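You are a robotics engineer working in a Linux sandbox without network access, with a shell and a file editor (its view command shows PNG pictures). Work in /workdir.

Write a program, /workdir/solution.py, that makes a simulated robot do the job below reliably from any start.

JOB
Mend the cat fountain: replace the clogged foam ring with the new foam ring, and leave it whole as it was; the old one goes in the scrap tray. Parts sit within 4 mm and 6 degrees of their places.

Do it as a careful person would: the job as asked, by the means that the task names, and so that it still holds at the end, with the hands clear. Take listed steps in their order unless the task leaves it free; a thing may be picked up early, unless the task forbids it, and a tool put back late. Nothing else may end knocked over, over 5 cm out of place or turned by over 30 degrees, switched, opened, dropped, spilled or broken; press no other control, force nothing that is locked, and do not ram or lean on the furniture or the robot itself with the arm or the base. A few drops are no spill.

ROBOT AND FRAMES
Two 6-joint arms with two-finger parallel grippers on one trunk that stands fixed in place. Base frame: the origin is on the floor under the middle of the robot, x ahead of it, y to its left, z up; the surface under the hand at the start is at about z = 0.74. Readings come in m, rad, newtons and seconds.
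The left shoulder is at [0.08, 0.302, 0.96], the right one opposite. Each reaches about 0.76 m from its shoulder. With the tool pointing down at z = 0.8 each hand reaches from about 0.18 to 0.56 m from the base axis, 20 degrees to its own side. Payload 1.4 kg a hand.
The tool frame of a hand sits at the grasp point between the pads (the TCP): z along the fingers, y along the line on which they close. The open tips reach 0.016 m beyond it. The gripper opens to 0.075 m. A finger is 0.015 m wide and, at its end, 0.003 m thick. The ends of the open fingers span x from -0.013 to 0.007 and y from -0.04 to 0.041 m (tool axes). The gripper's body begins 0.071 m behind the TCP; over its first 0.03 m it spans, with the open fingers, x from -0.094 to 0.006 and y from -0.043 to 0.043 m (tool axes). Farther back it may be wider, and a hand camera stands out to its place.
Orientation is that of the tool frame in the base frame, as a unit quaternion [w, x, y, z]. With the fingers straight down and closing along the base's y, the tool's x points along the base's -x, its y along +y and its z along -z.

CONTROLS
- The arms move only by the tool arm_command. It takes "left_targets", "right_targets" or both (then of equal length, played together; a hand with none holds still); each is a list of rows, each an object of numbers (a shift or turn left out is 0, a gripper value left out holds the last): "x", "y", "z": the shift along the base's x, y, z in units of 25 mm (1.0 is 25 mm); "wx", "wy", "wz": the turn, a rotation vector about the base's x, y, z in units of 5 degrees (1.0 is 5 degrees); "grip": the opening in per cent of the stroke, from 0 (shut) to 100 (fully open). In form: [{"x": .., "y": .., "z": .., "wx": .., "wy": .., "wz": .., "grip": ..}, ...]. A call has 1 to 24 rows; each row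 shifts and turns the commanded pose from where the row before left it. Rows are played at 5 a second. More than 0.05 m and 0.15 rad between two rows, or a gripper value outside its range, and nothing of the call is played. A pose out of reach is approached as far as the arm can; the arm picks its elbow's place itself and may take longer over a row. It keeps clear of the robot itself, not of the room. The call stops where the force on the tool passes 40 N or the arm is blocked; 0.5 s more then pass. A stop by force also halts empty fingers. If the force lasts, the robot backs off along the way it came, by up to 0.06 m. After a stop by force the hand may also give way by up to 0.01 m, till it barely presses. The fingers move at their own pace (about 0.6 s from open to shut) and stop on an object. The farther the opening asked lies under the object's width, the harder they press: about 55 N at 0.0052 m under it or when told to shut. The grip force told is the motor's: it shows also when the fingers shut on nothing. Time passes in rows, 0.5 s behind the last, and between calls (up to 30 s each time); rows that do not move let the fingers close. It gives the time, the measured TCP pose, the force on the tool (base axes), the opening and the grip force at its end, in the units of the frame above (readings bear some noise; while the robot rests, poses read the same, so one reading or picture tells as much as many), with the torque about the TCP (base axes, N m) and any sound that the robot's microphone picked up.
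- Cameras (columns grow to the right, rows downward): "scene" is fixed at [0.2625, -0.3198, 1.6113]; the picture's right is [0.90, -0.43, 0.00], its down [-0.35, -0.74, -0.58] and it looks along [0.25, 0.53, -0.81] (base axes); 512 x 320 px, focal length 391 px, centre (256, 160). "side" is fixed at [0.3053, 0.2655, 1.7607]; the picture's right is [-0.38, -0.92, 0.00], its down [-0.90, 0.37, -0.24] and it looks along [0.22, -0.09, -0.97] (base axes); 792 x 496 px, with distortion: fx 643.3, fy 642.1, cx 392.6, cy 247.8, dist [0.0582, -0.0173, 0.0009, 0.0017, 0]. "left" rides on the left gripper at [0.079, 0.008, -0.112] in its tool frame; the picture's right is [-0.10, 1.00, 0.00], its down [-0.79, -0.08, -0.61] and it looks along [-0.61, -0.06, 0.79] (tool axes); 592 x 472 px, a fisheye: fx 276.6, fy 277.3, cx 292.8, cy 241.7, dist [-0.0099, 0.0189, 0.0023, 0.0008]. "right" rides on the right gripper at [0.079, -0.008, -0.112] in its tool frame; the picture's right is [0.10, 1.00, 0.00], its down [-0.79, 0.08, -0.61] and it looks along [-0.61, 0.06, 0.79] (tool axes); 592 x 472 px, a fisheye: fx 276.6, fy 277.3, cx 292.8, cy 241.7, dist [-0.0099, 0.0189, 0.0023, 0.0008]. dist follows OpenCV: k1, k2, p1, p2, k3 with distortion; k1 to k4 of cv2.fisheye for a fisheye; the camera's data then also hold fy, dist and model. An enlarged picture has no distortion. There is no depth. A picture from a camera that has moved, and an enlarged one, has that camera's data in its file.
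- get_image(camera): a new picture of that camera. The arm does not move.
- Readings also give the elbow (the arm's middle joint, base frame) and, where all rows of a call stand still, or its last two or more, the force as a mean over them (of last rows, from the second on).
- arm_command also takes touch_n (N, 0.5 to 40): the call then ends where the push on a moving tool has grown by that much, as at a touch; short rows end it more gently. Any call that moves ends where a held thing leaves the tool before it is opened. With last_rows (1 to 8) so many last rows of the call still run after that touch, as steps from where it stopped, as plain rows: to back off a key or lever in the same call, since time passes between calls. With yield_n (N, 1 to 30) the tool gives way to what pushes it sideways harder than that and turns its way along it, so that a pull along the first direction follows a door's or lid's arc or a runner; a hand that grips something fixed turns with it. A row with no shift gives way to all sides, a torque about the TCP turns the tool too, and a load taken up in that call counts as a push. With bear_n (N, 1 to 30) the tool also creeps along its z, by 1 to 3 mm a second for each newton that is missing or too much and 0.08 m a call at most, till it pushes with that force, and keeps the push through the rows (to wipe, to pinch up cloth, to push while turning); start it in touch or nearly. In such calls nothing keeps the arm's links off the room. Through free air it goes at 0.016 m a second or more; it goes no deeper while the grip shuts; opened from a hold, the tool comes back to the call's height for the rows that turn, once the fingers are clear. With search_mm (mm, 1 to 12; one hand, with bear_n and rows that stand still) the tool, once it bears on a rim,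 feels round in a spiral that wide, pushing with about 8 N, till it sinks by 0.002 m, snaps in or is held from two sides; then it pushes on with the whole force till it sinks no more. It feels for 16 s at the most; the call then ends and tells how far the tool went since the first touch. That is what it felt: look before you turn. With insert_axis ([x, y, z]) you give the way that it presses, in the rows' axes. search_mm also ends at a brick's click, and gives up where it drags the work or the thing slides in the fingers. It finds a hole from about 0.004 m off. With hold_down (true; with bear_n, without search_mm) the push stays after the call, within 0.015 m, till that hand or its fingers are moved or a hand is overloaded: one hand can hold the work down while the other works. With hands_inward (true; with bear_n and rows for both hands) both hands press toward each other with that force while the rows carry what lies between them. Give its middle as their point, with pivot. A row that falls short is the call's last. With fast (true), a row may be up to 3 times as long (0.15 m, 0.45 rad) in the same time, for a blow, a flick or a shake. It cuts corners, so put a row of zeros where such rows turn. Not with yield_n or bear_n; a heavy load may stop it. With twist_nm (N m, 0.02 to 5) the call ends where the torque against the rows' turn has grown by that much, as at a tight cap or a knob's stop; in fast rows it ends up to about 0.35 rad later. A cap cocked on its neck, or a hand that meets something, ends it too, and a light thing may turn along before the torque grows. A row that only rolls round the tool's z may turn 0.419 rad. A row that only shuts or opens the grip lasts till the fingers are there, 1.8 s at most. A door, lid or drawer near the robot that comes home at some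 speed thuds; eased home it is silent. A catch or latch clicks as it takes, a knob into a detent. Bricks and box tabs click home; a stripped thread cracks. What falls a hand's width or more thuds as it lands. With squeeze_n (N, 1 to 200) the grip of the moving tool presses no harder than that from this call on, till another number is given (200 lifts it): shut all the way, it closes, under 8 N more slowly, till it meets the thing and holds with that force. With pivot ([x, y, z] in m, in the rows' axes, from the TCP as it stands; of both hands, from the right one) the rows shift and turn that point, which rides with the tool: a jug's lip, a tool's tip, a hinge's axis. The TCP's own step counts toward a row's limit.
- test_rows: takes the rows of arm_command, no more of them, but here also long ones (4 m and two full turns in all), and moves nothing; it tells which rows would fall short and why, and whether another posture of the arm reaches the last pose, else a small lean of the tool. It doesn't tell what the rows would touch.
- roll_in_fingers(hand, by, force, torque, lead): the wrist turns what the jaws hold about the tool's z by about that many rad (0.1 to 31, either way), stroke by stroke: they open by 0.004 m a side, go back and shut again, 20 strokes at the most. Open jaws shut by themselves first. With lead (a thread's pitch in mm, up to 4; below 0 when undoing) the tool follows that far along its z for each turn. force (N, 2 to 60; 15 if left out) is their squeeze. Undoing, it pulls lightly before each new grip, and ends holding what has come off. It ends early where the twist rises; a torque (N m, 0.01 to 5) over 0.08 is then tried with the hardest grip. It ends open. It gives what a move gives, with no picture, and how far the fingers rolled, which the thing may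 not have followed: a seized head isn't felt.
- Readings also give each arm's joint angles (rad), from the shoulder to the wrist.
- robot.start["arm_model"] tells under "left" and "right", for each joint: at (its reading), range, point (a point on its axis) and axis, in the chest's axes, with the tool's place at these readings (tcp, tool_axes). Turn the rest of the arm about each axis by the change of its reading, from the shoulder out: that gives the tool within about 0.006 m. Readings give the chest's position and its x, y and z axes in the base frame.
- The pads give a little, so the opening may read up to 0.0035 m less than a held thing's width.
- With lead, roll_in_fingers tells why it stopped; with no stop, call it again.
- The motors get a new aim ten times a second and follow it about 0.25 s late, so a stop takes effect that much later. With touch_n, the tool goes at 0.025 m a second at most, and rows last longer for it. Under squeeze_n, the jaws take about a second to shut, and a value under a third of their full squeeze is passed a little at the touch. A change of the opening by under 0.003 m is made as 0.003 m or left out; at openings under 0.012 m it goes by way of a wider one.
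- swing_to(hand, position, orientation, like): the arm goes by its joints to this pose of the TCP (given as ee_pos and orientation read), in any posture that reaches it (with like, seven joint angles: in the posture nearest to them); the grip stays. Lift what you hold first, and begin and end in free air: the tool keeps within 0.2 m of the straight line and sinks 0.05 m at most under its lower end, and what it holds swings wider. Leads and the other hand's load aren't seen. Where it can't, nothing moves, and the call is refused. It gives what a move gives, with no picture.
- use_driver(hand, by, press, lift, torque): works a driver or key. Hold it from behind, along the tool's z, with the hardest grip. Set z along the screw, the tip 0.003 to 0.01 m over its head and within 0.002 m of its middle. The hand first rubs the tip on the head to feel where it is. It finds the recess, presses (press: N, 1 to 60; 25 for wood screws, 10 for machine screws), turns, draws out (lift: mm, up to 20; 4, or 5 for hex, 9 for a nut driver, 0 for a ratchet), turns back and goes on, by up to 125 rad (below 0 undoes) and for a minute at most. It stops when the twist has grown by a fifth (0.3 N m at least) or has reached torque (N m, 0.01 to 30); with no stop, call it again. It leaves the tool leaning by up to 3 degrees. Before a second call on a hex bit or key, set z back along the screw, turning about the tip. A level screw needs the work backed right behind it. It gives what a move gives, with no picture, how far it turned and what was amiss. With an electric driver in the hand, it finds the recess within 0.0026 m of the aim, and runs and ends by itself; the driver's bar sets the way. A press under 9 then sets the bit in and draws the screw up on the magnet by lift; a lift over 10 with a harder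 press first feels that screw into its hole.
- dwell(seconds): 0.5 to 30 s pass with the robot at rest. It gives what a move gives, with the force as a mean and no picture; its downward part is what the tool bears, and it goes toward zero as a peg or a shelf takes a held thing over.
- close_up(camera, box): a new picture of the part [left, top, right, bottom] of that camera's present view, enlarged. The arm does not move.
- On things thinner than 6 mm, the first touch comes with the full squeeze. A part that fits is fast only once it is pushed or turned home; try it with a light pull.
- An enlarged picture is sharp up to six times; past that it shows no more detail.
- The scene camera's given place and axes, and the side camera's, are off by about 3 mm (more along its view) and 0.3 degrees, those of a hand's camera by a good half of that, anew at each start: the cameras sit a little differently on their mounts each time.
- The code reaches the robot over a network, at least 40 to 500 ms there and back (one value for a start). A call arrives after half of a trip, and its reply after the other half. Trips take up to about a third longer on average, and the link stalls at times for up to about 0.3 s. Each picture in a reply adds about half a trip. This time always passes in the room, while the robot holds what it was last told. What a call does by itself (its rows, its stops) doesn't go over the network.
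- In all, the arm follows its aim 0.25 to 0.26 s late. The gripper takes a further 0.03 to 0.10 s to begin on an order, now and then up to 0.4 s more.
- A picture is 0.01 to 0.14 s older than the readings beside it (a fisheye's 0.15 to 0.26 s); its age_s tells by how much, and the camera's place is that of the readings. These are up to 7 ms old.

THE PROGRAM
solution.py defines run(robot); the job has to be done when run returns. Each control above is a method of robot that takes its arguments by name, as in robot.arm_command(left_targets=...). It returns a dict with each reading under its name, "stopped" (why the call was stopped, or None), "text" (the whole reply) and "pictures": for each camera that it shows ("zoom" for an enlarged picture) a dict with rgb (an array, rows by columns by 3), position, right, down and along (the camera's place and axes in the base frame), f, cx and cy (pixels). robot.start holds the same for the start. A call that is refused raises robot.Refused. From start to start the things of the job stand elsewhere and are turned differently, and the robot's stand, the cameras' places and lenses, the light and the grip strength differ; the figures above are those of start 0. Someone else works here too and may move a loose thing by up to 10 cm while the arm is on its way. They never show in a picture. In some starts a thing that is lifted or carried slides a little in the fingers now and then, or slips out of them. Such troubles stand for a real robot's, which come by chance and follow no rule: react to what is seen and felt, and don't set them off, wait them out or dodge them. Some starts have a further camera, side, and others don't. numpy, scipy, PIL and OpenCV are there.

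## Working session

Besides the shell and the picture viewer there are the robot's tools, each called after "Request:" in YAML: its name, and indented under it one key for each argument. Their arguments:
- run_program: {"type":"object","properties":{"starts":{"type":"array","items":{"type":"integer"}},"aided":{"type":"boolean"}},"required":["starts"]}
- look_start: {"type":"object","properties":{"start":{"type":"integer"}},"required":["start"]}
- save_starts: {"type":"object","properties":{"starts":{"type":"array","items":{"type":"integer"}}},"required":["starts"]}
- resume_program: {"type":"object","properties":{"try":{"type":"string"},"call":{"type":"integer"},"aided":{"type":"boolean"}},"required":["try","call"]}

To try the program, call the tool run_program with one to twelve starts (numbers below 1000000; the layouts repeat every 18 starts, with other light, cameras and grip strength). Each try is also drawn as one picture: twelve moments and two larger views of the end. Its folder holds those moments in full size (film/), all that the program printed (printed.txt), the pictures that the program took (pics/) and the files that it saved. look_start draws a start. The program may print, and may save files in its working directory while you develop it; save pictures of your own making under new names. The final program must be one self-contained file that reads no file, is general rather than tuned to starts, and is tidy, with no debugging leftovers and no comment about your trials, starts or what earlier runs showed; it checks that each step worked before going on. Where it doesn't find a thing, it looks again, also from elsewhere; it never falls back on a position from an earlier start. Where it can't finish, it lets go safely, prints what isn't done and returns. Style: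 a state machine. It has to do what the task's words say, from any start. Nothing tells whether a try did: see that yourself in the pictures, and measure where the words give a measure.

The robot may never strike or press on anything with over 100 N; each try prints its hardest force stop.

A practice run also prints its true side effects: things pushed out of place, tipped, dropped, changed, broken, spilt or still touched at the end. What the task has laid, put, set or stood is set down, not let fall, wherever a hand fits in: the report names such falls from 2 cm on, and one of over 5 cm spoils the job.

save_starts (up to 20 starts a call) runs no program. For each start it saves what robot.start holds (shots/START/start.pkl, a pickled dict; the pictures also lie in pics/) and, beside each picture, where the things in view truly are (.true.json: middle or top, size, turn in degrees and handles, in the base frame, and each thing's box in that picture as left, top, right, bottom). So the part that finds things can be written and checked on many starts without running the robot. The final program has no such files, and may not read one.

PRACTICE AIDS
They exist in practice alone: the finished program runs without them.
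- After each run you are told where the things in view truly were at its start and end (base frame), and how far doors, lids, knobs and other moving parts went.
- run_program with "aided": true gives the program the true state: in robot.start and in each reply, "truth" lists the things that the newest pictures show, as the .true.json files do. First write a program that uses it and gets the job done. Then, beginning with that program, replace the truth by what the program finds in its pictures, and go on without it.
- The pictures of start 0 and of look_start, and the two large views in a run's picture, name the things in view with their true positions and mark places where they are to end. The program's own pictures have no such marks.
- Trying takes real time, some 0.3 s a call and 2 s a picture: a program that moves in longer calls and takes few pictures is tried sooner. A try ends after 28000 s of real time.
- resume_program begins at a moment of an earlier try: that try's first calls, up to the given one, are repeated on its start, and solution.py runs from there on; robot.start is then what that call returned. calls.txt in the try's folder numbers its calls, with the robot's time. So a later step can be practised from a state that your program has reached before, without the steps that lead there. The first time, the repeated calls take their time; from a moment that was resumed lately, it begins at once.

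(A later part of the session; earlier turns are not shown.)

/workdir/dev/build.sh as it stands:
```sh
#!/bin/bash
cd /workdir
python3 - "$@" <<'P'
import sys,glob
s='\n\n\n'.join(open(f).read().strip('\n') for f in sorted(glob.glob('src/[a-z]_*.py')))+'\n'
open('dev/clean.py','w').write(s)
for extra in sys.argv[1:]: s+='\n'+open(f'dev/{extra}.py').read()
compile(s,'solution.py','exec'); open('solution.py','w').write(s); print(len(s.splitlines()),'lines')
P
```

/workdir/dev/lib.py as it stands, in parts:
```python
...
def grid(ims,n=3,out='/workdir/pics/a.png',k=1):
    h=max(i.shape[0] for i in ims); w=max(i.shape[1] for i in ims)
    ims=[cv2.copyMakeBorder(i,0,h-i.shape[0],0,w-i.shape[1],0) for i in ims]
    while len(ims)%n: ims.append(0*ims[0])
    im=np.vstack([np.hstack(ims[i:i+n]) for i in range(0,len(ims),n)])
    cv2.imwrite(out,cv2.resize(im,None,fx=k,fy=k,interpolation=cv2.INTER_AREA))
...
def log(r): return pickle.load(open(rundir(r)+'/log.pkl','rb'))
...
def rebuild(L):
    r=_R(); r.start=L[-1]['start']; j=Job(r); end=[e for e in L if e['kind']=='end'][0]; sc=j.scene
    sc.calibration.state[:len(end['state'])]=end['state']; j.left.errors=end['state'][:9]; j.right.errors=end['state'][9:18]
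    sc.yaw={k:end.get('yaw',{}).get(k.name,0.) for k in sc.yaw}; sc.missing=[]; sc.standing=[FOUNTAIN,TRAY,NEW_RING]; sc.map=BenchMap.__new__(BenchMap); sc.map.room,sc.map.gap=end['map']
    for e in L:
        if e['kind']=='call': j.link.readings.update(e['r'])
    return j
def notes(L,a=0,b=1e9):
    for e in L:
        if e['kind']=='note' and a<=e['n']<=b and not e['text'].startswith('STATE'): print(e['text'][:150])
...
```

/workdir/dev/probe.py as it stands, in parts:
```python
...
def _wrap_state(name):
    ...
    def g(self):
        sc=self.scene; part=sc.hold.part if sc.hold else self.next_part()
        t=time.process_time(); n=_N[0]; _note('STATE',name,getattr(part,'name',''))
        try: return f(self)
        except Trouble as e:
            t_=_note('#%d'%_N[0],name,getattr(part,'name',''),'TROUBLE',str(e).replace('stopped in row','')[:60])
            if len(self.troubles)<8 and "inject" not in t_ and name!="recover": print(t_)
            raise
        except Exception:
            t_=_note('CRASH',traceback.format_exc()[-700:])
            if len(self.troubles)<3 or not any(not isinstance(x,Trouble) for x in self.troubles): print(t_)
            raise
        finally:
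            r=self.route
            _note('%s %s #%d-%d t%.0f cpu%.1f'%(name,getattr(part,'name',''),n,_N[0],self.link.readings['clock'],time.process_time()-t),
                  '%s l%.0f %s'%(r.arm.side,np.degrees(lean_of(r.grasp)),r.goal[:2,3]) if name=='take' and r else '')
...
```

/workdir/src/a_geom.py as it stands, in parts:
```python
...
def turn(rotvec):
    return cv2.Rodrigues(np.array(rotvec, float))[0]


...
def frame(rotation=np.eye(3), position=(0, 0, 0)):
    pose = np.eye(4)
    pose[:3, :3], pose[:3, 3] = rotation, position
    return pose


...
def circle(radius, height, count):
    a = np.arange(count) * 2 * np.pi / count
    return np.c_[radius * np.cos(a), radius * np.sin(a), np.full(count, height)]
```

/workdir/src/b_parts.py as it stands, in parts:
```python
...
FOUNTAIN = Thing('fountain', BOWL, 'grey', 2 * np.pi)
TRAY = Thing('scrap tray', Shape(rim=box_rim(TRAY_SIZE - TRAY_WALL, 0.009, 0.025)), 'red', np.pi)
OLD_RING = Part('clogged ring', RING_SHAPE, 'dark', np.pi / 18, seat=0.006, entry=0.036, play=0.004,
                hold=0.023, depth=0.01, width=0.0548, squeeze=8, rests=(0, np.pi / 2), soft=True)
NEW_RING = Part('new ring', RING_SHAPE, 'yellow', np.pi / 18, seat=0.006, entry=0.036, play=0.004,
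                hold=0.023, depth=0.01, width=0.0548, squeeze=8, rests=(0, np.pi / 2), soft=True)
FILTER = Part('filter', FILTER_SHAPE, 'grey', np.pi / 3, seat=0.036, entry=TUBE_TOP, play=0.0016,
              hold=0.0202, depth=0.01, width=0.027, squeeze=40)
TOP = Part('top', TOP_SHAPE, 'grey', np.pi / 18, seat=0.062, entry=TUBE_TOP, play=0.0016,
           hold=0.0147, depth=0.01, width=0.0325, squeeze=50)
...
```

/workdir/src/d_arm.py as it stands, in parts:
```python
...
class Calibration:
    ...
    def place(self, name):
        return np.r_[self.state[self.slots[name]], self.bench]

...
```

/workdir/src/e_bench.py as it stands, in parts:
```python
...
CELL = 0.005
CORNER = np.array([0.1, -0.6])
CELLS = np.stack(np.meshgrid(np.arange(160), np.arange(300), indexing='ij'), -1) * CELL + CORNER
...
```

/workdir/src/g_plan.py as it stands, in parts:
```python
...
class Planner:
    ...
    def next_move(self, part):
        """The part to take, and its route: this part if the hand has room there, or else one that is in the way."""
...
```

```bash
cd /workdir && awk '$2>770 && $2<915' runs/033_start137/calls.txt | awk '{printf "%s:%s:%s  ", $1,$2,substr($4,1,5)}'; echo; ls runs/*/log.pkl | tr '\n' ' '; ls shots | head -30
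```

```text
492:771.9:arm_c  493:772.2:close  494:773.1:close  495:775.0:arm_c  496:776.0:arm_c  497:777.1:arm_c  498:778.1:arm_c  499:779.1:arm_c  500:779.5:close  501:780.2:close  502:781.8:arm_c  503:782.8:arm_c  504:783.9:arm_c  505:784.9:arm_c  506:786.0:arm_c  507:787.0:arm_c  508:788.1:arm_c  509:789.1:arm_c  510:790.2:arm_c  511:791.2:arm_c  512:792.2:arm_c  513:793.3:arm_c  514:794.4:arm_c  515:795.4:arm_c  516:796.4:arm_c  517:797.9:arm_c  518:798.9:arm_c  519:800.0:arm_c  520:801.0:arm_c  521:802.0:arm_c  522:803.1:arm_c  523:803.4:close  524:805.4:arm_c  525:809.6:arm_c  526:809.9:close  527:811.8:arm_c  528:812.1:close  529:813.9:arm_c  530:814.9:arm_c  531:815.9:arm_c  532:817.0:arm_c  533:818.1:arm_c  534:819.2:arm_c  535:821.8:arm_c  536:822.8:arm_c  537:823.9:arm_c  538:824.9:arm_c  539:825.9:arm_c  540:826.2:close  541:830.0:arm_c  542:831.0:arm_c  543:832.4:arm_c  544:832.7:get_i  545:833.2:get_i  546:835.6:arm_c  547:835.9:get_i  548:836.5:get_i  549:837.0:get_i  550:839.7:arm_c  551:840.0:get_i  552:840.5:get_i  553:841.0:get_i  554:844.5:arm_c  555:844.8:close  556:850.6:arm_c  557:850.9:close  558:858.0:arm_c  559:858.4:close  560:867.9:arm_c  561:868.2:close  562:874.6:arm_c  563:875.0:close  564:884.1:arm_c  565:884.5:close  566:889.3:arm_c  567:892.8:arm_c  568:893.1:close  569:895.0:arm_c  570:896.3:arm_c  571:897.3:arm_c  572:898.4:arm_c  573:899.5:arm_c  574:900.6:arm_c  575:901.7:arm_c  576:902.7:arm_c  577:903.0:get_i  578:903.6:get_i  579:906.2:arm_c  580:906.5:get_i  581:907.1:get_i  582:907.5:get_i  583:910.6:arm_c  584:910.9:get_i  585:911.4:get_i  586:911.9:get_i  
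runs/004_start5/log.pkl runs/004_start9/log.pkl runs/005_start4/log.pkl runs/006_start4/log.pkl runs/007_start13/log.pkl runs/008_start4/log.pkl runs/009_start4/log.pkl runs/010_start4/log.pkl runs/011_start13/log.pkl runs/011_start4/log.pkl runs/012_start0/log.pkl runs/012_start1/log.pkl runs/012_start13/log.pkl runs/012_start2/log.pkl runs/012_start3/log.pkl runs/012_start5/log.pkl runs/015_start0/log.pkl runs/016_start0/log.pkl runs/017_start0/log.pkl runs/018_start0/log.pkl runs/019_start3/log.pkl runs/019_start4/log.pkl runs/019_start5/log.pkl runs/020_start3/log.pkl runs/020_start5/log.pkl runs/022_start12/log.pkl runs/022_start13/log.pkl runs/022_start15/log.pkl runs/029_start110/log.pkl runs/029_start111/log.pkl runs/029_start112/log.pkl runs/029_start116/log.pkl runs/029_start120/log.pkl runs/029_start121/log.pkl 0
1
10
11
12
13
14
15
16
17
2
3
4
5
6
7
8
9
```

```bash
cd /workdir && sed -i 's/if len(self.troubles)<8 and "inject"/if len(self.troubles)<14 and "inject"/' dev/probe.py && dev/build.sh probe
```

```text
2112 lines
```

Request:
run_program:
  starts: [137,136,141]
  aided: true

```text
start 137: the program ran to its end; ended at 568 s after 453 calls; force stops 0; side effects: none; picture: runs/034_start137/film.png
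truly, at the start (base frame, m): cat fountain bowl middle [0.536, 0.091, 0.789], turned -91.0 degrees; new foam ring middle [0.374, -0.009, 0.754], turned -155.0 degrees; fountain top middle [0.536, 0.091, 0.812], turned -91.0 degrees; daisy spout middle [0.536, 0.091, 0.839], turned -91.0 degrees; scrap top [0.575, -0.11, 0.744], turned -90.0 degrees; label middle [0.529, -0.3, 0.815], turned -90.0 degrees; scrap tray middle [0.575, -0.11, 0.752], turned -90.0 degrees; label feeder middle [0.566, -0.3, 0.777], turned -90.0 degrees
truly, at the end (base frame, m): cat fountain bowl middle [0.534, 0.091, 0.789], turned -91.0 degrees; new foam ring middle [0.535, 0.091, 0.76], turned -130.0 degrees; fountain top middle [0.535, 0.09, 0.812], turned -91.0 degrees; daisy spout middle [0.534, 0.091, 0.839], turned -90.0 degrees; clogged foam ring middle [0.56, -0.1, 0.758], turned -109.0 degrees; scrap top [0.575, -0.11, 0.744], turned -90.0 degrees; mailer left front ear middle [0.393, -0.537, 0.741], turned to -0.0 degrees (shut 90.0, open 0.0); label middle [0.529, -0.3, 0.815], turned -90.0 degrees; mailer left inner wall middle [0.49, -0.446, 0.741], turned to 0.0 degrees (shut 90.0, open 0.0); mailer left wall top middle [0.49, -0.485, 0.741], turned to -0.0 degrees (shut 90.0, open 0.0); mailer left outer wall middle [0.49, -0.525, 0.741], turned to 0.0 degrees (shut 90.0, open 0.0); label feeder middle [0.566, -0.3, 0.777], turned -90.0 degrees; mailer front wall middle [0.392, -0.66, 0.741], turned to 0.0 degrees (shut 90.0, open 0.0)
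truly, parts that move: mailer left front ear turns from 90 (shut) to 0 (open) degrees: -0 at the start, -0 to -0 on the way, -0 at the end; mailer left inner wall turns from 90 (shut) to 0 (open) degrees: 0 at the start, 0 to 0 on the way, 0 at the end; mailer left wall top turns from 90 (shut) to 0 (open) degrees: -0 at the start, -0 to -0 on the way, -0 at the end; mailer left outer wall turns from 90 (shut) to 0 (open) degrees: 0 at the start, 0 to 0 on the way, 0 at the end; mailer front wall turns from 90 (shut) to 0 (open) degrees: 0 at the start, 0 to 0 on the way, 0 at the end; mailer right front ear turns from 90 (shut) to 0 (open) degrees: -0 at the start, -0 to -0 on the way, -0 at the end; mailer left back ear turns from 90 (shut) to 0 (open) degrees: 0 at the start, 0 to 0 on the way, 0 at the end
The fountain is mended and the clogged ring is in the scrap tray.

start 136: the program ran to its end; ended at 481 s after 489 calls; force stops 1, the hardest at 40 N; side effects: none; picture: runs/034_start136/film.png
truly, at the start (base frame, m): cat fountain bowl middle [0.537, 0.163, 0.789], turned -65.0 degrees; new foam ring middle [0.431, -0.03, 0.754], turned 63.0 degrees; fountain top middle [0.537, 0.163, 0.812], turned -65.0 degrees; daisy spout middle [0.537, 0.163, 0.839], turned -65.0 degrees; scrap top [0.525, -0.16, 0.744], turned -90.0 degrees; scrap tray middle [0.525, -0.16, 0.752], turned -90.0 degrees; label middle [0.479, -0.35, 0.815], turned -90.0 degrees; label feeder middle [0.516, -0.35, 0.777], turned -90.0 degrees
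truly, at the end (base frame, m): cat fountain bowl middle [0.536, 0.163, 0.789], turned -65.0 degrees; new foam ring middle [0.536, 0.164, 0.76], turned 90.0 degrees; fountain top middle [0.536, 0.163, 0.812], turned -66.0 degrees; daisy spout middle [0.536, 0.163, 0.839], turned -65.0 degrees; clogged foam ring middle [0.515, -0.151, 0.758], turned -94.0 degrees; scrap top [0.526, -0.161, 0.744], turned -90.0 degrees; label middle [0.479, -0.35, 0.815], turned -90.0 degrees; mailer left inner wall middle [0.44, -0.496, 0.741], turned to 0.0 degrees (shut 90.0, open 0.0); label feeder middle [0.516, -0.35, 0.777], turned -90.0 degrees; mailer left front ear middle [0.343, -0.587, 0.741], turned to -0.0 degrees (shut 90.0, open 0.0); mailer left wall top middle [0.44, -0.535, 0.741], turned to -0.0 degrees (shut 90.0, open 0.0); mailer left outer wall middle [0.44, -0.575, 0.741], turned to 0.0 degrees (shut 90.0, open 0.0); scrap tray middle [0.526, -0.161, 0.752], turned -90.0 degrees
truly, parts that move: mailer left inner wall turns from 90 (shut) to 0 (open) degrees: 0 at the start, 0 to 0 on the way, 0 at the end; mailer left front ear turns from 90 (shut) to 0 (open) degrees: -0 at the start, -0 to -0 on the way, -0 at the end; mailer left wall top turns from 90 (shut) to 0 (open) degrees: -0 at the start, -0 to -0 on the way, -0 at the end; mailer left outer wall turns from 90 (shut) to 0 (open) degrees: 0 at the start, 0 to 0 on the way, 0 at the end; mailer front wall turns from 90 (shut) to 0 (open) degrees: 0 at the start, 0 to 0 on the way, 0 at the end; mailer left back ear turns from 90 (shut) to 0 (open) degrees: 0 at the start, 0 to 0 on the way, 0 at the end; mailer right front ear turns from 90 (shut) to 0 (open) degrees: -0 at the start, -0 to -0 on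 the way, -0 at the end; mailer back wall turns from 90 (shut) to 0 (open) degrees: -0 at the start, -0 to -0 on the way, -0 at the end
The fountain is mended and the clogged ring is in the scrap tray.

start 141: the program ran to its end; ended at 499 s after 532 calls; force stops 0; side effects: none; picture: runs/034_start141/film.png
truly, at the start (base frame, m): cat fountain bowl middle [0.547, 0.368, 0.789], turned -140.0 degrees; new foam ring middle [0.486, 0.129, 0.754], turned -52.0 degrees; fountain top middle [0.547, 0.368, 0.812], turned -140.0 degrees; daisy spout middle [0.547, 0.368, 0.839], turned -140.0 degrees; scrap top [0.625, -0.01, 0.744], turned -90.0 degrees; label middle [0.579, -0.2, 0.815], turned -90.0 degrees; scrap tray middle [0.625, -0.01, 0.752], turned -90.0 degrees
truly, at the end (base frame, m): cat fountain bowl middle [0.547, 0.368, 0.789], turned -140.0 degrees; carbon filter middle [0.546, 0.367, 0.787], turned -139.0 degrees; fountain top middle [0.546, 0.367, 0.812], turned -140.0 degrees; daisy spout middle [0.547, 0.368, 0.839], turned -140.0 degrees; clogged foam ring middle [0.63, -0.016, 0.758], turned -178.0 degrees; scrap top [0.625, -0.01, 0.744], turned -90.0 degrees; mailer left front ear middle [0.443, -0.437, 0.741], turned to -0.0 degrees (shut 90.0, open 0.0); mailer front wall middle [0.442, -0.56, 0.741], turned to 0.0 degrees (shut 90.0, open 0.0); mailer left inner wall middle [0.54, -0.346, 0.741], turned to 0.0 degrees (shut 90.0, open 0.0); mailer left wall top middle [0.54, -0.385, 0.741], turned to -0.0 degrees (shut 90.0, open 0.0); mailer left outer wall middle [0.54, -0.425, 0.741], turned to 0.0 degrees (shut 90.0, open 0.0); label middle [0.579, -0.2, 0.815], turned -90.0 degrees
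truly, parts that move: mailer left front ear turns from 90 (shut) to 0 (open) degrees: -0 at the start, -0 to -0 on the way, -0 at the end; mailer front wall turns from 90 (shut) to 0 (open) degrees: 0 at the start, 0 to 0 on the way, 0 at the end; mailer left wall top turns from 90 (shut) to 0 (open) degrees: -0 at the start, -0 to -0 on the way, -0 at the end; mailer left inner wall turns from 90 (shut) to 0 (open) degrees: 0 at the start, 0 to 0 on the way, 0 at the end; mailer left outer wall turns from 90 (shut) to 0 (open) degrees: 0 at the start, 0 to 0 on the way, 0 at the end; mailer right front ear turns from 90 (shut) to 0 (open) degrees: -0 at the start, -0 to -0 on the way, -0 at the end; mailer right outer wall turns from 90 (shut) to 0 (open) degrees: 0 at the start, 0 to 0 on the way, 0 at the end; mailer left back ear turns from 90 (shut) to 0 (open) degrees: 0 at the start, 0 to 0 on the way, 0 at the end
#358 take top TROUBLE the top is not found
The fountain is mended and the clogged ring is in the scrap tray.
```

```bash
cd /workdir && cat > dev/viewer.py <<'E'
import cv2, numpy as np
def run(robot):
    s=robot.start
    print(s['text'][:700])
    ims=[]
    for k,p in (s.get('pictures') or {}).items(): cv2.imwrite(f'v_start_{k}.png',np.ascontiguousarray(p['rgb'][:,:,::-1]))
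    for cam in ('scene','side','left','right'):
        try: r=robot.get_image(camera=cam)
        except Exception as e: continue
        cv2.imwrite(f'v_{cam}.png',np.ascontiguousarray(r['pictures'][cam]['rgb'][:,:,::-1]))
        print(cam,[(t['name'],t.get('centre'),t.get('tilt')) for t in r.get('truth') or [] if any(k in t['name'] for k in ('daisy',))])
E
cp dev/viewer.py solution.py
```

```text
(no output)
```

Request:
resume_program:
  try: "033_start137"
  call: 568
  aided: true

```text
start 137: the program ran to its end; ended at 895 s after 4 calls; force stops 0; side effects: cf spout on the floor; picture: runs/035_start137/film.png
truly, at the start (base frame, m): cat fountain bowl middle [0.536, 0.091, 0.789], turned -91.0 degrees; new foam ring middle [0.374, -0.009, 0.754], turned -155.0 degrees; fountain top middle [0.536, 0.091, 0.812], turned -91.0 degrees; daisy spout middle [0.536, 0.091, 0.839], turned -91.0 degrees; scrap top [0.575, -0.11, 0.744], turned -90.0 degrees; label middle [0.529, -0.3, 0.815], turned -90.0 degrees; scrap tray middle [0.575, -0.11, 0.752], turned -90.0 degrees; label feeder middle [0.566, -0.3, 0.777], turned -90.0 degrees
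truly, at the end (base frame, m): cat fountain bowl middle [0.53, 0.093, 0.789], turned -91.0 degrees; fountain top middle [0.53, 0.093, 0.812], turned -91.0 degrees; daisy spout middle [0.543, 0.155, 0.016], turned 76.0 degrees; clogged foam ring middle [0.56, -0.098, 0.758], turned -112.0 degrees; scrap top [0.575, -0.11, 0.744], turned -90.0 degrees; rain roof middle [0.515, 0.71, 0.758], turned 0.0 degrees; eye nut middle [0.406, 0.79, 0.761], turned 0.0 degrees; seed tube middle [0.645, 0.765, 0.79], turned 0.0 degrees; mailer left front ear middle [0.393, -0.537, 0.741], turned to -0.0 degrees (shut 90.0, open 0.0); label middle [0.529, -0.3, 0.815], turned -90.0 degrees; mailer left inner wall middle [0.49, -0.446, 0.741], turned to 0.0 degrees (shut 90.0, open 0.0); feeder dish middle [0.555, 0.91, 0.829], turned -90.0 degrees; mailer left wall top middle [0.49, -0.485, 0.741], turned to -0.0 degrees (shut 90.0, open 0.0); mailer left outer wall middle [0.49, -0.525, 0.741], turned to 0.0 degrees (shut 90.0, open 0.0); label feeder middle [0.566, -0.3, 0.777], turned -90.0 degrees; mailer front wall middle [0.392, -0.66, 0.741], turned to 0.0 degrees (shut 90.0, open 0.0)
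truly, parts that move: mailer left front ear turns from 90 (shut) to 0 (open) degrees: -0 at the start, -0 to -0 on the way, -0 at the end; mailer left inner wall turns from 90 (shut) to 0 (open) degrees: 0 at the start, 0 to 0 on the way, 0 at the end; mailer left wall top turns from 90 (shut) to 0 (open) degrees: -0 at the start, -0 to -0 on the way, -0 at the end; mailer left outer wall turns from 90 (shut) to 0 (open) degrees: 0 at the start, 0 to 0 on the way, 0 at the end; mailer front wall turns from 90 (shut) to 0 (open) degrees: 0 at the start, 0 to 0 on the way, 0 at the end; mailer right front ear turns from 90 (shut) to 0 (open) degrees: -0 at the start, -0 to -0 on the way, -0 at the end; mailer left back ear turns from 90 (shut) to 0 (open) degrees: 0 at the start, 0 to 0 on the way, 0 at the end; mailer left lid wing turns from 90 (shut) to 0 (open) degrees: 0 at the start, 0 to 0 on the way, 0 at the end
4.50 times; it has an f, cx and cy of its own
scene [('daisy spout', [0.543, 0.155, 0.016], 180)]
side []
left []
right [('daisy spout', [0.543, 0.155, 0.016], 180)]
```

```bash
cd /workdir && ls runs/035_start137 runs/035_start137/* | head -40; cat runs/035_start137/printed.txt | head -30; cat runs/035_start137/calls.txt | tail -3
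```

```text
runs/035_start137/calls.txt
runs/035_start137/film.png
runs/035_start137/printed.txt
runs/035_start137/solution.py
runs/035_start137/v_left.png
runs/035_start137/v_right.png
runs/035_start137/v_scene.png
runs/035_start137/v_side.png
runs/035_start137/v_start_zoom.png

runs/035_start137:
calls.txt
film
film.png
pics
printed.txt
solution.py
v_left.png
v_right.png
v_scene.png
v_side.png
v_start_zoom.png

runs/035_start137/film:
00_0s.png
01_30s.png
02_95s.png
03_120s.png
04_152s.png
05_190s.png
06_303s.png
07_380s.png
08_472s.png
09_590s.png
10_816s.png
11_895s.png

runs/035_start137/pics:
616_zoom.json
616_zoom.png
4.50 times; it has an f, cx and cy of its own
scene [('daisy spout', [0.543, 0.155, 0.016], 180)]
side []
left []
right [('daisy spout', [0.543, 0.155, 0.016], 180)]
570 894.1 s get_image
571 894.5 s get_image
572 895.0 s get_image
```

Request:
resume_program:
  try: "033_start137"
  call: 540
  aided: true

```text
start 137: the program ran to its end; ended at 829 s after 4 calls; force stops 0; side effects: cf spout is still touched; picture: runs/036_start137/film.png
truly, at the start (base frame, m): cat fountain bowl middle [0.536, 0.091, 0.789], turned -91.0 degrees; new foam ring middle [0.374, -0.009, 0.754], turned -155.0 degrees; fountain top middle [0.536, 0.091, 0.812], turned -91.0 degrees; daisy spout middle [0.536, 0.091, 0.839], turned -91.0 degrees; scrap top [0.575, -0.11, 0.744], turned -90.0 degrees; label middle [0.529, -0.3, 0.815], turned -90.0 degrees; scrap tray middle [0.575, -0.11, 0.752], turned -90.0 degrees; label feeder middle [0.566, -0.3, 0.777], turned -90.0 degrees
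truly, at the end (base frame, m): cat fountain bowl middle [0.53, 0.093, 0.789], turned -91.0 degrees; fountain top middle [0.53, 0.093, 0.812], turned -91.0 degrees; daisy spout middle [0.365, 0.415, 0.783], turned -48.0 degrees; clogged foam ring middle [0.56, -0.098, 0.758], turned -112.0 degrees; scrap top [0.575, -0.11, 0.744], turned -90.0 degrees; rain roof middle [0.515, 0.71, 0.758], turned 0.0 degrees; mailer left front ear middle [0.393, -0.537, 0.741], turned to -0.0 degrees (shut 90.0, open 0.0); label middle [0.529, -0.3, 0.815], turned -90.0 degrees; mailer left inner wall middle [0.49, -0.446, 0.741], turned to 0.0 degrees (shut 90.0, open 0.0); eye nut middle [0.406, 0.79, 0.761], turned 0.0 degrees; mailer left wall top middle [0.49, -0.485, 0.741], turned to -0.0 degrees (shut 90.0, open 0.0); mailer left outer wall middle [0.49, -0.525, 0.741], turned to 0.0 degrees (shut 90.0, open 0.0); label feeder middle [0.566, -0.3, 0.777], turned -90.0 degrees; mailer front wall middle [0.392, -0.66, 0.741], turned to 0.0 degrees (shut 90.0, open 0.0)
truly, parts that move: mailer left front ear turns from 90 (shut) to 0 (open) degrees: -0 at the start, -0 to -0 on the way, -0 at the end; mailer left inner wall turns from 90 (shut) to 0 (open) degrees: 0 at the start, 0 to 0 on the way, 0 at the end; mailer left wall top turns from 90 (shut) to 0 (open) degrees: -0 at the start, -0 to -0 on the way, -0 at the end; mailer left outer wall turns from 90 (shut) to 0 (open) degrees: 0 at the start, 0 to 0 on the way, 0 at the end; mailer front wall turns from 90 (shut) to 0 (open) degrees: 0 at the start, 0 to 0 on the way, 0 at the end; mailer right front ear turns from 90 (shut) to 0 (open) degrees: -0 at the start, -0 to -0 on the way, -0 at the end; mailer left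 back ear turns from 90 (shut) to 0 (open) degrees: 0 at the start, 0 to 0 on the way, 0 at the end; mailer left lid wing turns from 90 (shut) to 0 (open) degrees: 0 at the start, 0 to 0 on the way, 0 at the end
3.79 times; it has an f, cx and cy of its own
scene [('daisy spout', [0.365, 0.415, 0.783], 0)]
side [('daisy spout', [0.365, 0.415, 0.783], 0)]
left [('daisy spout', [0.365, 0.415, 0.783], 0)]
right [('daisy spout', [0.365, 0.415, 0.783], 0)]
```

```bash
cd /workdir && python3 -c "
exec(open('dev/lib.py').read())
grid([cv2.imread(f'runs/036_start137/v_{k}.png') for k in ('side','left','start_zoom')]+[cv2.imread('runs/035_start137/v_start_zoom.png')],2,k=.7)"
```

```text
(no output)
```

View /workdir/pics/a.png

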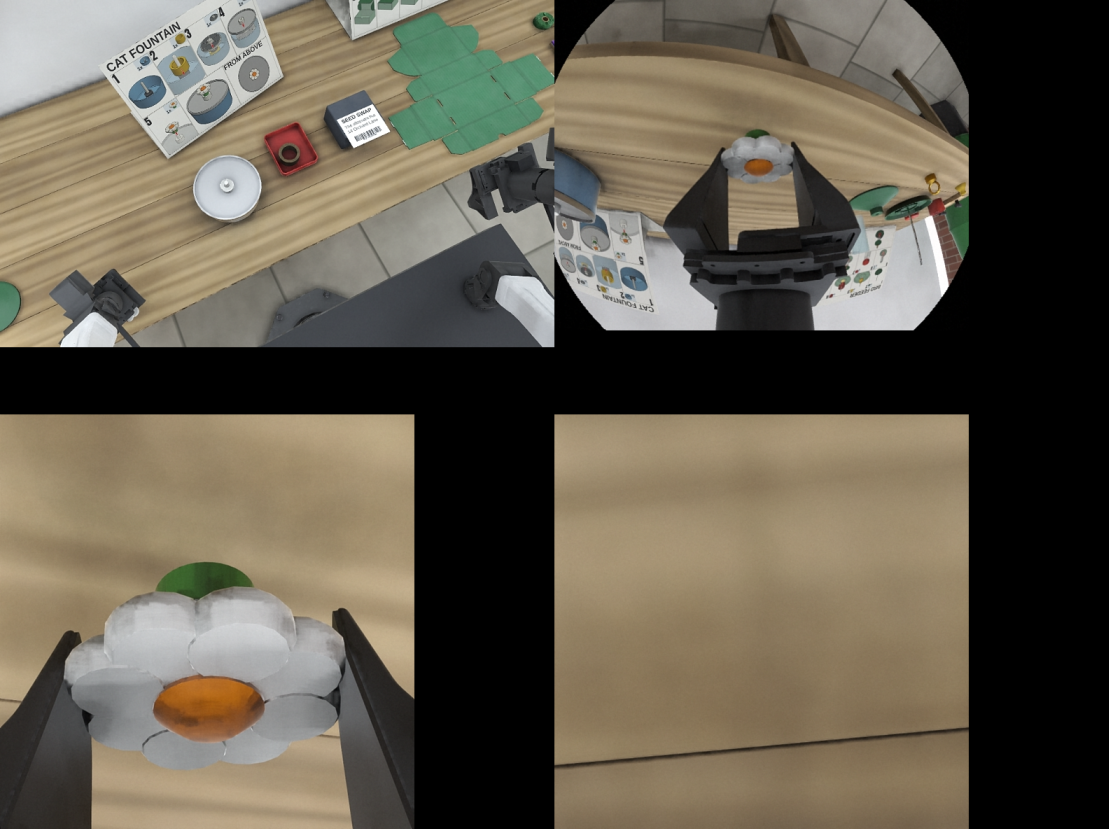

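Request:
resume_program:
  try: "033_start137"
  call: 541
  aided: true

```text
start 137: the program ran to its end; ended at 832 s after 4 calls; force stops 0; side effects: cf spout on the floor; picture: runs/037_start137/film.png
truly, at the start (base frame, m): cat fountain bowl middle [0.536, 0.091, 0.789], turned -91.0 degrees; new foam ring middle [0.374, -0.009, 0.754], turned -155.0 degrees; fountain top middle [0.536, 0.091, 0.812], turned -91.0 degrees; daisy spout middle [0.536, 0.091, 0.839], turned -91.0 degrees; scrap top [0.575, -0.11, 0.744], turned -90.0 degrees; label middle [0.529, -0.3, 0.815], turned -90.0 degrees; scrap tray middle [0.575, -0.11, 0.752], turned -90.0 degrees; label feeder middle [0.566, -0.3, 0.777], turned -90.0 degrees
truly, at the end (base frame, m): cat fountain bowl middle [0.53, 0.093, 0.789], turned -91.0 degrees; fountain top middle [0.53, 0.093, 0.812], turned -91.0 degrees; daisy spout middle [0.543, 0.155, 0.017], turned 76.0 degrees; clogged foam ring middle [0.56, -0.098, 0.758], turned -112.0 degrees; scrap top [0.575, -0.11, 0.744], turned -90.0 degrees; mailer left front ear middle [0.393, -0.537, 0.741], turned to -0.0 degrees (shut 90.0, open 0.0); label middle [0.529, -0.3, 0.815], turned -90.0 degrees; rain roof middle [0.515, 0.71, 0.758], turned 0.0 degrees; mailer left inner wall middle [0.49, -0.446, 0.741], turned to 0.0 degrees (shut 90.0, open 0.0); mailer left wall top middle [0.49, -0.485, 0.741], turned to -0.0 degrees (shut 90.0, open 0.0); mailer left outer wall middle [0.49, -0.525, 0.741], turned to 0.0 degrees (shut 90.0, open 0.0); label feeder middle [0.566, -0.3, 0.777], turned -90.0 degrees; eye nut middle [0.406, 0.79, 0.761], turned 0.0 degrees; mailer front wall middle [0.392, -0.66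, 0.741], turned to 0.0 degrees (shut 90.0, open 0.0)
truly, parts that move: mailer left front ear turns from 90 (shut) to 0 (open) degrees: -0 at the start, -0 to -0 on the way, -0 at the end; mailer left inner wall turns from 90 (shut) to 0 (open) degrees: 0 at the start, 0 to 0 on the way, 0 at the end; mailer left wall top turns from 90 (shut) to 0 (open) degrees: -0 at the start, -0 to -0 on the way, -0 at the end; mailer left outer wall turns from 90 (shut) to 0 (open) degrees: 0 at the start, 0 to 0 on the way, 0 at the end; mailer front wall turns from 90 (shut) to 0 (open) degrees: 0 at the start, 0 to 0 on the way, 0 at the end
clock: 830.0
left_ee_pos: [0.3713, 0.3972, 0.9021]
left_orientation: [0.179, -0.132, 0.973, 0.054]
left_ft_force: [-0.9, -0.6, -1.0]
left_moment: [0.01, -0.03, 0.0]
left_opening: 0.0207
left_gripper_force: 0.1
left_joint angles: [-0.272, 0.079, 0.0, 2.061, 0.628, 1.627, -0.014]
left_elbow: [0.0991, 0.3109, 1.223]
right_ee_pos: [0.22, -0.3658, 0.99]
right_orientation: [0.237, 0.012, 0.971, -0.009]
right_ft_force: [-0.3, 0.4, 0.6]
right_moment: [0.02, 0.04, -0.02]
right_opening: 0.075
right_gripper_force: 0.0
right_joint angles: [-0.473, -0.653, 0.0, 2.243, 1.108, 1.381, -0.407]
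right_elbow: [-0.065, -0.236, 1.1699]
left joints allow a turn about the tool's z of: [2.094, -2.094]
chest position
scene [('daisy spout', [0.546, 0.156, 0.018], 168)]
side [('daisy spout', [0.542, 0.154, 0.017], 174)]
left [('daisy spout', [0.543, 0.155, 0.017], 179)]
right [('daisy spout', [0.543, 0.155, 0.017], 180)]
```

```bash
cd /workdir && tail -12 runs/037_start137/printed.txt | cut -c1-200 | head -5; python3 -c "
exec(open('dev/lib.py').read())
ims=[]
for r in ('34:137','34:136','34:141'):
    L=log(r); end=[e for e in L if e['kind']=='end'][0]; room,gap=end['map']
    im=np.dstack([np.uint8(np.clip(room*1500,0,255))]*3); im[gap==0]=(0,0,200)
    st=end['state']
    for i,c in enumerate([(255,0,0),(0,0,255),(0,80,120),(0,255,255),(0,255,0),(255,0,255),(255,255,0)]):
        p=(st[19+2*i:21+2*i]-CORNER)/CELL; cv2.circle(im,(int(p[1]),int(p[0])),3,c,-1)
    print(r,'edge x',[round(float(CELLS[np.argmax(room[:,j]>0),j,0]),3) for j in (120,160,200)], [e['text'][-22:] for e in L if e['kind']=='note' and e['text'].startswith('take')][:3])
    ims.append(cv2.resize(im[::-1,::-1],None,fx=1.5,fy=1.5))
grid(ims,2)
notes(log('34:141'),340,400)
"
```

```text
right_ft_force: [-0.3, 0.4, 0.6]
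right_moment: [0.02, 0.04, -0.02]
right_opening: 0.075
right_gripper_force: 0.0
right_joint angles: [-0.473, -0.653, 0.0, 2.243, 1.108, 1.381, -0.407]
34:137 edge x [0.3, 0.3, 0.28] ['left l20 [0.365 0.21 ]', 'left l20 [0.455 0.45 ]', 'left l20 [0.48  0.265]']
34:136 edge x [0.255, 0.26, 0.265] ['0 left l20 [0.37 0.22]', '4 left l20 [0.36 0.08]', 'left l20 [0.48  0.325]']
34:141 edge x [0.345, 0.34, 0.335] ['left l20 [0.385 0.37 ]', 'left l20 [0.605 0.195]', '4 left l20 [0.42 0.52]']
fit filter #302-354 t339 cpu3.0 
#358 take top TROUBLE the top is not found
take top #354-358 t343 cpu1.2 left l28 [0.5346 0.3804]
recover top #358-366 t351 cpu0.1 
  hunt #378 0.53 n616 at [0.616 0.168 0.752] tilt 0 [0.44, 0.36, 0.34]
  hunt #380 0.57 n608 at [0.617 0.171 0.752] tilt 0 [0.44, 0.37, 0.31]
  FOUND #380 top [0.617 0.171 0.752] tilt 0  conf [0.55, 0.55, 0.51, 0.51, 0.45]
search top #366-380 t364 cpu9.3 
take top #380-399 t386 cpu1.2 left l28 [0.5346 0.3804]
```

View /workdir/pics/a.png

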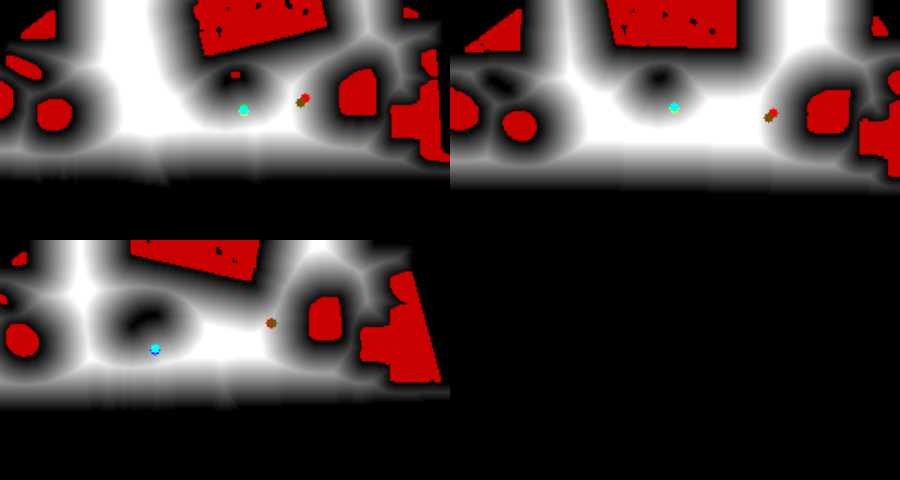

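```bash
cd /workdir && sed -i "s/print(s\['text'\]\[:700\])/print(s['text'][:60])/; s/('daisy',)/('daisy','fountain','filter','foam')/; s/for cam in ('scene','side','left','right')/for cam in ('side','left')/" dev/viewer.py && cp dev/viewer.py solution.py; sed -n 112,182p runs/033_start137/calls.txt | awk '{printf "%s:%s:%s  ", $1,$2,substr($4,1,5)}'
```

```text
112:180.6:arm_c  113:181.7:arm_c  114:182.9:arm_c  115:184.4:arm_c  116:185.4:arm_c  117:186.4:arm_c  118:187.5:arm_c  119:188.5:arm_c  120:189.5:arm_c  121:189.8:get_i  122:190.4:get_i  123:193.4:arm_c  124:193.7:get_i  125:194.2:get_i  126:194.7:get_i  127:197.6:arm_c  128:197.9:get_i  129:198.4:get_i  130:198.9:get_i  131:202.4:arm_c  132:202.7:close  133:209.3:arm_c  134:209.7:close  135:227.6:arm_c  136:227.9:get_i  137:228.4:get_i  138:231.2:arm_c  139:231.5:get_i  140:232.1:get_i  141:232.5:get_i  142:235.3:arm_c  143:235.7:get_i  144:236.2:get_i  145:236.6:get_i  146:240.2:arm_c  147:240.6:close  148:247.3:arm_c  149:247.6:close  150:264.6:arm_c  151:264.9:get_i  152:265.4:get_i  153:269.3:arm_c  154:269.6:get_i  155:270.1:get_i  156:270.5:get_i  157:273.4:arm_c  158:273.7:get_i  159:274.2:get_i  160:274.6:get_i  161:278.1:arm_c  162:278.5:close  163:286.1:arm_c  164:286.4:close  165:302.9:arm_c  166:303.2:get_i  167:303.6:get_i  168:306.4:arm_c  169:306.8:get_i  170:307.2:get_i  171:307.7:get_i  172:310.6:arm_c  173:310.9:get_i  174:311.4:get_i  175:311.9:get_i  176:315.4:arm_c  177:315.7:close  178:321.9:arm_c  179:322.3:close  180:330.2:arm_c  181:333.3:arm_c  182:333.6:close  
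```

Request:
resume_program:
  try: "033_start137"
  call: 134
  aided: true

```text
start 137: the program ran to its end; ended at 211 s after 2 calls; force stops 0; side effects: none; picture: runs/038_start137/film.png
truly, at the start (base frame, m): cat fountain bowl middle [0.536, 0.091, 0.789], turned -91.0 degrees; new foam ring middle [0.374, -0.009, 0.754], turned -155.0 degrees; fountain top middle [0.536, 0.091, 0.812], turned -91.0 degrees; daisy spout middle [0.536, 0.091, 0.839], turned -91.0 degrees; scrap top [0.575, -0.11, 0.744], turned -90.0 degrees; label middle [0.529, -0.3, 0.815], turned -90.0 degrees; scrap tray middle [0.575, -0.11, 0.752], turned -90.0 degrees; label feeder middle [0.566, -0.3, 0.777], turned -90.0 degrees
truly, at the end (base frame, m): cat fountain bowl middle [0.531, 0.092, 0.789], turned -91.0 degrees; new foam ring middle [0.374, -0.009, 0.754], turned -155.0 degrees; fountain top middle [0.53, 0.093, 0.812], turned -91.0 degrees; daisy spout middle [0.365, 0.413, 0.756], turned -48.0 degrees; scrap top [0.575, -0.11, 0.744], turned -90.0 degrees; scrap tray middle [0.575, -0.11, 0.752], turned -90.0 degrees; leaflet middle [0.843, 0.028, 0.873], turned -76.0 degrees; mailer left front ear middle [0.393, -0.537, 0.741], turned to -0.0 degrees (shut 90.0, open 0.0); label middle [0.529, -0.3, 0.815], turned -90.0 degrees; mailer left inner wall middle [0.49, -0.446, 0.741], turned to 0.0 degrees (shut 90.0, open 0.0); mailer left wall top middle [0.49, -0.485, 0.741], turned to -0.0 degrees (shut 90.0, open 0.0); mailer left outer wall middle [0.49, -0.525, 0.741], turned to 0.0 degrees (shut 90.0, open 0.0); label feeder middle [0.566, -0.3, 0.777], turned -90.0 degrees; mailer front wall middle [0.392, -0.66,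 0.741], turned to 0.0 degrees (shut 90.0, open 0.0)
truly, parts that move: mailer left front ear turns from 90 (shut) to 0 (open) degrees: -0 at the start, -0 to -0 on the way, -0 at the end; mailer left inner wall turns from 90 (shut) to 0 (open) degrees: 0 at the start, 0 to 0 on the way, 0 at the end; mailer left wall top turns from 90 (shut) to 0 (open) degrees: -0 at the start, -0 to -0 on the way, -0 at the end; mailer left outer wall turns from 90 (shut) to 0 (open) degrees: 0 at the start, 0 to 0 on the way, 0 at the end; mailer front wall turns from 90 (shut) to 0 (open) degrees: 0 at the start, 0 to 0 on the way, 0 at the end; mailer right front ear turns from 90 (shut) to 0 (open) degrees: -0 at the start, -0 to -0 on the way, -0 at the end; mailer left back ear turns from 90 (shut) to 0 (open) degrees: 0 at the start, 0 to 0 on the way, 0 at the end
1.07 times; it has an f, cx and cy of its own
side [('cat fountain bowl', [0.531, 0.092, 0.789], 0), ('new foam ring', [0.374, -0.009, 0.754], 0), ('fountain top', [0.53, 0.093, 0.812], 0), ('daisy spout', [0.365, 0.413, 0.756], 0)]
left [('cat fountain bowl', [0.531, 0.092, 0.789], 0), ('new foam ring', [0.374, -0.009, 0.754], 0), ('fountain top', [0.53, 0.093, 0.812], 0), ('daisy spout', [0.365, 0.413, 0.756], 0)]
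```

```bash
cd /workdir && cat dev/t17.py; cat > dev/t20.py <<'E'
exec(open('/workdir/dev/lib.py').read())
import time
for r in sys.argv[1:]:
    L=log(r)
    for stack,part,cases in (([OLD_RING,FILTER],TOP,((.062,0,.007),(.075,.2,.01),(.075,.45,.04))),([OLD_RING],FILTER,((.036,0,.007),(.06,.3,.005),(.06,.6,.04))),([NEW_RING],FILTER,((.06,.3,.005),)),([NEW_RING,FILTER],TOP,((.075,.2,.01),))):
        for z,tilt,off in cases:
            j=rebuild(L); sc=j.scene; sc.stack=list(stack); sc.standing=[FOUNTAIN,TRAY]
            sc.lying[part]=frame(turn([tilt*.7,tilt*.7,0]),sc.place(FOUNTAIN)+[off,0,z])
            t=time.time()
            try: p,ro=j.planner.next_move(part); res=(p.name,ro.arm.side,ro.base and ro.base.name)
            except Trouble as e: res=str(e)
            print(r,len(stack),part.name,z,tilt,off,res,'%.1fs'%(time.time()-t))
E
python3 dev/t20.py 34:137; cat runs/033_start136/printed.txt; sed -n 225,300p runs/033_start136/calls.txt | awk '{printf "%s:%s:%s  ", $1,$2,substr($4,1,5)}'
```

```text
exec(open('/workdir/dev/lib.py').read())
import time
from geo import truth
r=sys.argv[1]
L=log(r); j=rebuild(L); sc=j.scene; pl=j.planner; rng=np.random.default_rng(1)
T=truth(int(r.split(':')[1])%18)
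print({k:v.get('centre') for k,v in T.items()})
sc.calibration.set_place(NEW_RING,np.array(T['new foam ring']['centre']),.01)
home=pl.next_move(DAISY)[1].goal[:3,3]; sc.stack=list(MENDED[:3]); sc.standing=[FOUNTAIN,TRAY]
im=np.dstack([np.uint8(255*(sc.map.room>0)),np.uint8(255*(sc.map.gap>0)),np.uint8(np.clip(sc.map.room*2000,0,255))])
im=cv2.resize(im,None,fx=4,fy=4,interpolation=0)
px=lambda p:tuple(int(v) for v in ((np.array(p[:2])-CORNER)/CELL*4)[::-1])
for c,rad,h in sc.cylinders(): cv2.circle(im,px(c),int(rad/CELL*4),(0,0,0),1)
for k in range(16):
    while True:
        p=home+rng.uniform(.03,.1)*ahead(rng.uniform(0,7))
        if not sc.near(p,.03) and cell_value(sc.map.room,p)>.02: break
    sc.remove(DAISY); pl.bad_spots=[]; sc.lying={DAISY:DAISY.shape.resting(turn((.94,np.pi)[k%4==0]*ahead(rng.uniform(0,7))),p)}; s=''
    for step in range(5):
        try: part,rt=pl.next_move(DAISY)
        except Trouble: s+='X'; break
        s+=rt.arm.side[0].upper()+('r' if rt.rough else 'F' if rt.base else 'p')+str(rt.goal[:2,3].round(2))
        if rt.base: break
        rest=DAISY.toppled(rt.goal); sc.remove(DAISY)
        if tilt_of(rest)<.1: sc.calibration.set_place(DAISY,rest[:3,3],.01); sc.standing.append(DAISY)
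        else: sc.lying[DAISY]=rest
    print(k,p.round(2),s,flush=True); cv2.circle(im,px(p),5,(0,0,255) if 'X' in s else (0,128,0),-1)
cv2.imwrite('pics/a.png',im[::-1,::-1])
#255 fit new ring TROUBLE the new ring sticks on its way down
#284 fit new ring TROUBLE the new ring sticks on its way down
#542 press  TROUBLE the daisy did not snap home
The fountain is mended and the clogged ring is in the scrap tray.
225:256.5:arm_c  226:256.6:close  227:257.9:arm_c  228:258.8:arm_c  229:259.6:arm_c  230:259.7:close  231:260.9:arm_c  232:261.7:arm_c  233:262.5:arm_c  234:263.3:arm_c  235:264.1:arm_c  236:265.7:arm_c  237:266.7:arm_c  238:267.6:arm_c  239:268.4:arm_c  240:269.2:arm_c  241:270.0:arm_c  242:270.1:close  243:273.7:arm_c  244:273.8:close  245:274.3:close  246:276.0:arm_c  247:276.1:close  248:276.6:close  249:277.7:arm_c  250:278.5:arm_c  251:279.4:arm_c  252:280.2:arm_c  253:281.0:arm_c  254:281.8:arm_c  255:282.8:arm_c  256:283.6:arm_c  257:284.4:arm_c  258:285.2:arm_c  259:286.0:arm_c  260:286.8:arm_c  261:287.6:arm_c  262:288.5:arm_c  263:289.3:arm_c  264:289.4:close  265:289.8:close  266:291.4:arm_c  267:291.5:close  268:292.0:close  269:293.6:arm_c  270:294.4:arm_c  271:295.2:arm_c  272:295.3:close  273:295.7:close  274:296.9:arm_c  275:297.7:arm_c  276:298.5:arm_c  277:299.3:arm_c  278:300.1:arm_c  279:301.1:arm_c  280:301.9:arm_c  281:302.7:arm_c  282:303.5:arm_c  283:304.4:arm_c  284:305.4:arm_c  285:306.2:arm_c  286:307.0:arm_c  287:307.8:arm_c  288:308.6:arm_c  289:309.4:arm_c  290:310.2:arm_c  291:311.1:arm_c  292:311.9:arm_c  293:312.0:close  294:313.6:arm_c  295:313.6:close  296:314.1:close  297:315.7:arm_c  298:316.5:arm_c  299:316.6:close  300:317.0:close  Traceback (most recent call last):
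  File "/workdir/dev/t20.py", line 10, in <module>
    try: p,ro=j.planner.next_move(part); res=(p.name,ro.arm.side,ro.base and ro.base.name)
              ~~~~~~~~~~~~~~~~~~~^^^^^^
  File "<string>", line 1562, in next_move
  File "<string>", line 1540, in route
  File "<string>", line 1489, in <genexpr>
  File "<string>", line 1494, in gets_at
  File "<string>", line 1502, in fits_in
  File "<string>", line 1119, in shape
TypeError: 'list' object is not callable
```

Request:
resume_program:
  try: "033_start136"
  call: 254
  aided: true

```text
start 136: the program ran to its end; ended at 282 s after 2 calls; force stops 0; side effects: cf foam is still touched; picture: runs/039_start136/film.png
truly, at the start (base frame, m): cat fountain bowl middle [0.537, 0.163, 0.789], turned -65.0 degrees; new foam ring middle [0.431, -0.03, 0.754], turned 63.0 degrees; fountain top middle [0.537, 0.163, 0.812], turned -65.0 degrees; daisy spout middle [0.537, 0.163, 0.839], turned -65.0 degrees; scrap top [0.525, -0.16, 0.744], turned -90.0 degrees; scrap tray middle [0.525, -0.16, 0.752], turned -90.0 degrees; label middle [0.479, -0.35, 0.815], turned -90.0 degrees; label feeder middle [0.516, -0.35, 0.777], turned -90.0 degrees
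truly, at the end (base frame, m): cat fountain bowl middle [0.536, 0.163, 0.789], turned -65.0 degrees; new foam ring middle [0.538, 0.162, 0.775], turned 89.0 degrees; carbon filter middle [0.471, 0.335, 0.751], turned -64.0 degrees; fountain top middle [0.358, 0.086, 0.75], turned -102.0 degrees; daisy spout middle [0.366, 0.226, 0.756], turned -80.0 degrees; clogged foam ring middle [0.509, -0.146, 0.758], turned -94.0 degrees; scrap top [0.524, -0.157, 0.744], turned -90.0 degrees; leaflet middle [0.828, 0.148, 0.873], turned -90.0 degrees; label middle [0.479, -0.35, 0.815], turned -90.0 degrees; scrap tray middle [0.524, -0.157, 0.752], turned -90.0 degrees; mailer left inner wall middle [0.44, -0.496, 0.741], turned to 0.0 degrees (shut 90.0, open 0.0); label feeder middle [0.516, -0.35, 0.777], turned -90.0 degrees; mailer left front ear middle [0.343, -0.587, 0.741], turned to -0.0 degrees (shut 90.0, open 0.0); mailer left wall top middle [0.44, -0.535, 0.741], turned to -0.0 degrees (shut 90.0, open 0.0); mailer left outer wall middle [0.44, -0.575, 0.741], turned to 0.0 degrees (shut 90.0, open 0.0)
truly, parts that move: mailer left inner wall turns from 90 (shut) to 0 (open) degrees: 0 at the start, 0 to 0 on the way, 0 at the end; mailer left front ear turns from 90 (shut) to 0 (open) degrees: -0 at the start, -0 to -0 on the way, -0 at the end; mailer left wall top turns from 90 (shut) to 0 (open) degrees: -0 at the start, -0 to -0 on the way, -0 at the end; mailer left outer wall turns from 90 (shut) to 0 (open) degrees: 0 at the start, 0 to 0 on the way, 0 at the end; mailer front wall turns from 90 (shut) to 0 (open) degrees: 0 at the start, 0 to 0 on the way, 0 at the end; mailer left back ear turns from 90 (shut) to 0 (open) degrees: 0 at the start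, 0 to 0 on the way, 0 at the end; mailer right front ear turns from 90 (shut) to 0 (open) degrees: -0 at the start, -0 to -0 on the way, -0 at the end; mailer back wall turns from 90 (shut) to 0 (open) degrees: -0 at the start, -0 to -0 on the way, -0 at the end
clock: 281.8
left_ee_pos: [0.533, 0.1659, 0.7922]
left_orien
side [('cat fountain bowl', [0.536, 0.163, 0.789], 0), ('new foam ring', [0.538, 0.162, 0.775], 11), ('carbon filter', [0.471, 0.335, 0.751], 0), ('fountain top', [0.358, 0.086, 0.75], 0), ('daisy spout', [0.366, 0.226, 0.756], 0), ('clogged foam ring', [0.509, -0.146, 0.758], 0)]
left [('cat fountain bowl', [0.536, 0.163, 0.789], 0), ('new foam ring', [0.538, 0.162, 0.775], 11), ('carbon filter', [0.471, 0.335, 0.751], 0), ('fountain top', [0.358, 0.086, 0.75], 0), ('daisy spout', [0.366, 0.226, 0.756], 0), ('clogged foam ring', [0.509, -0.146, 0.758], 0)]
```

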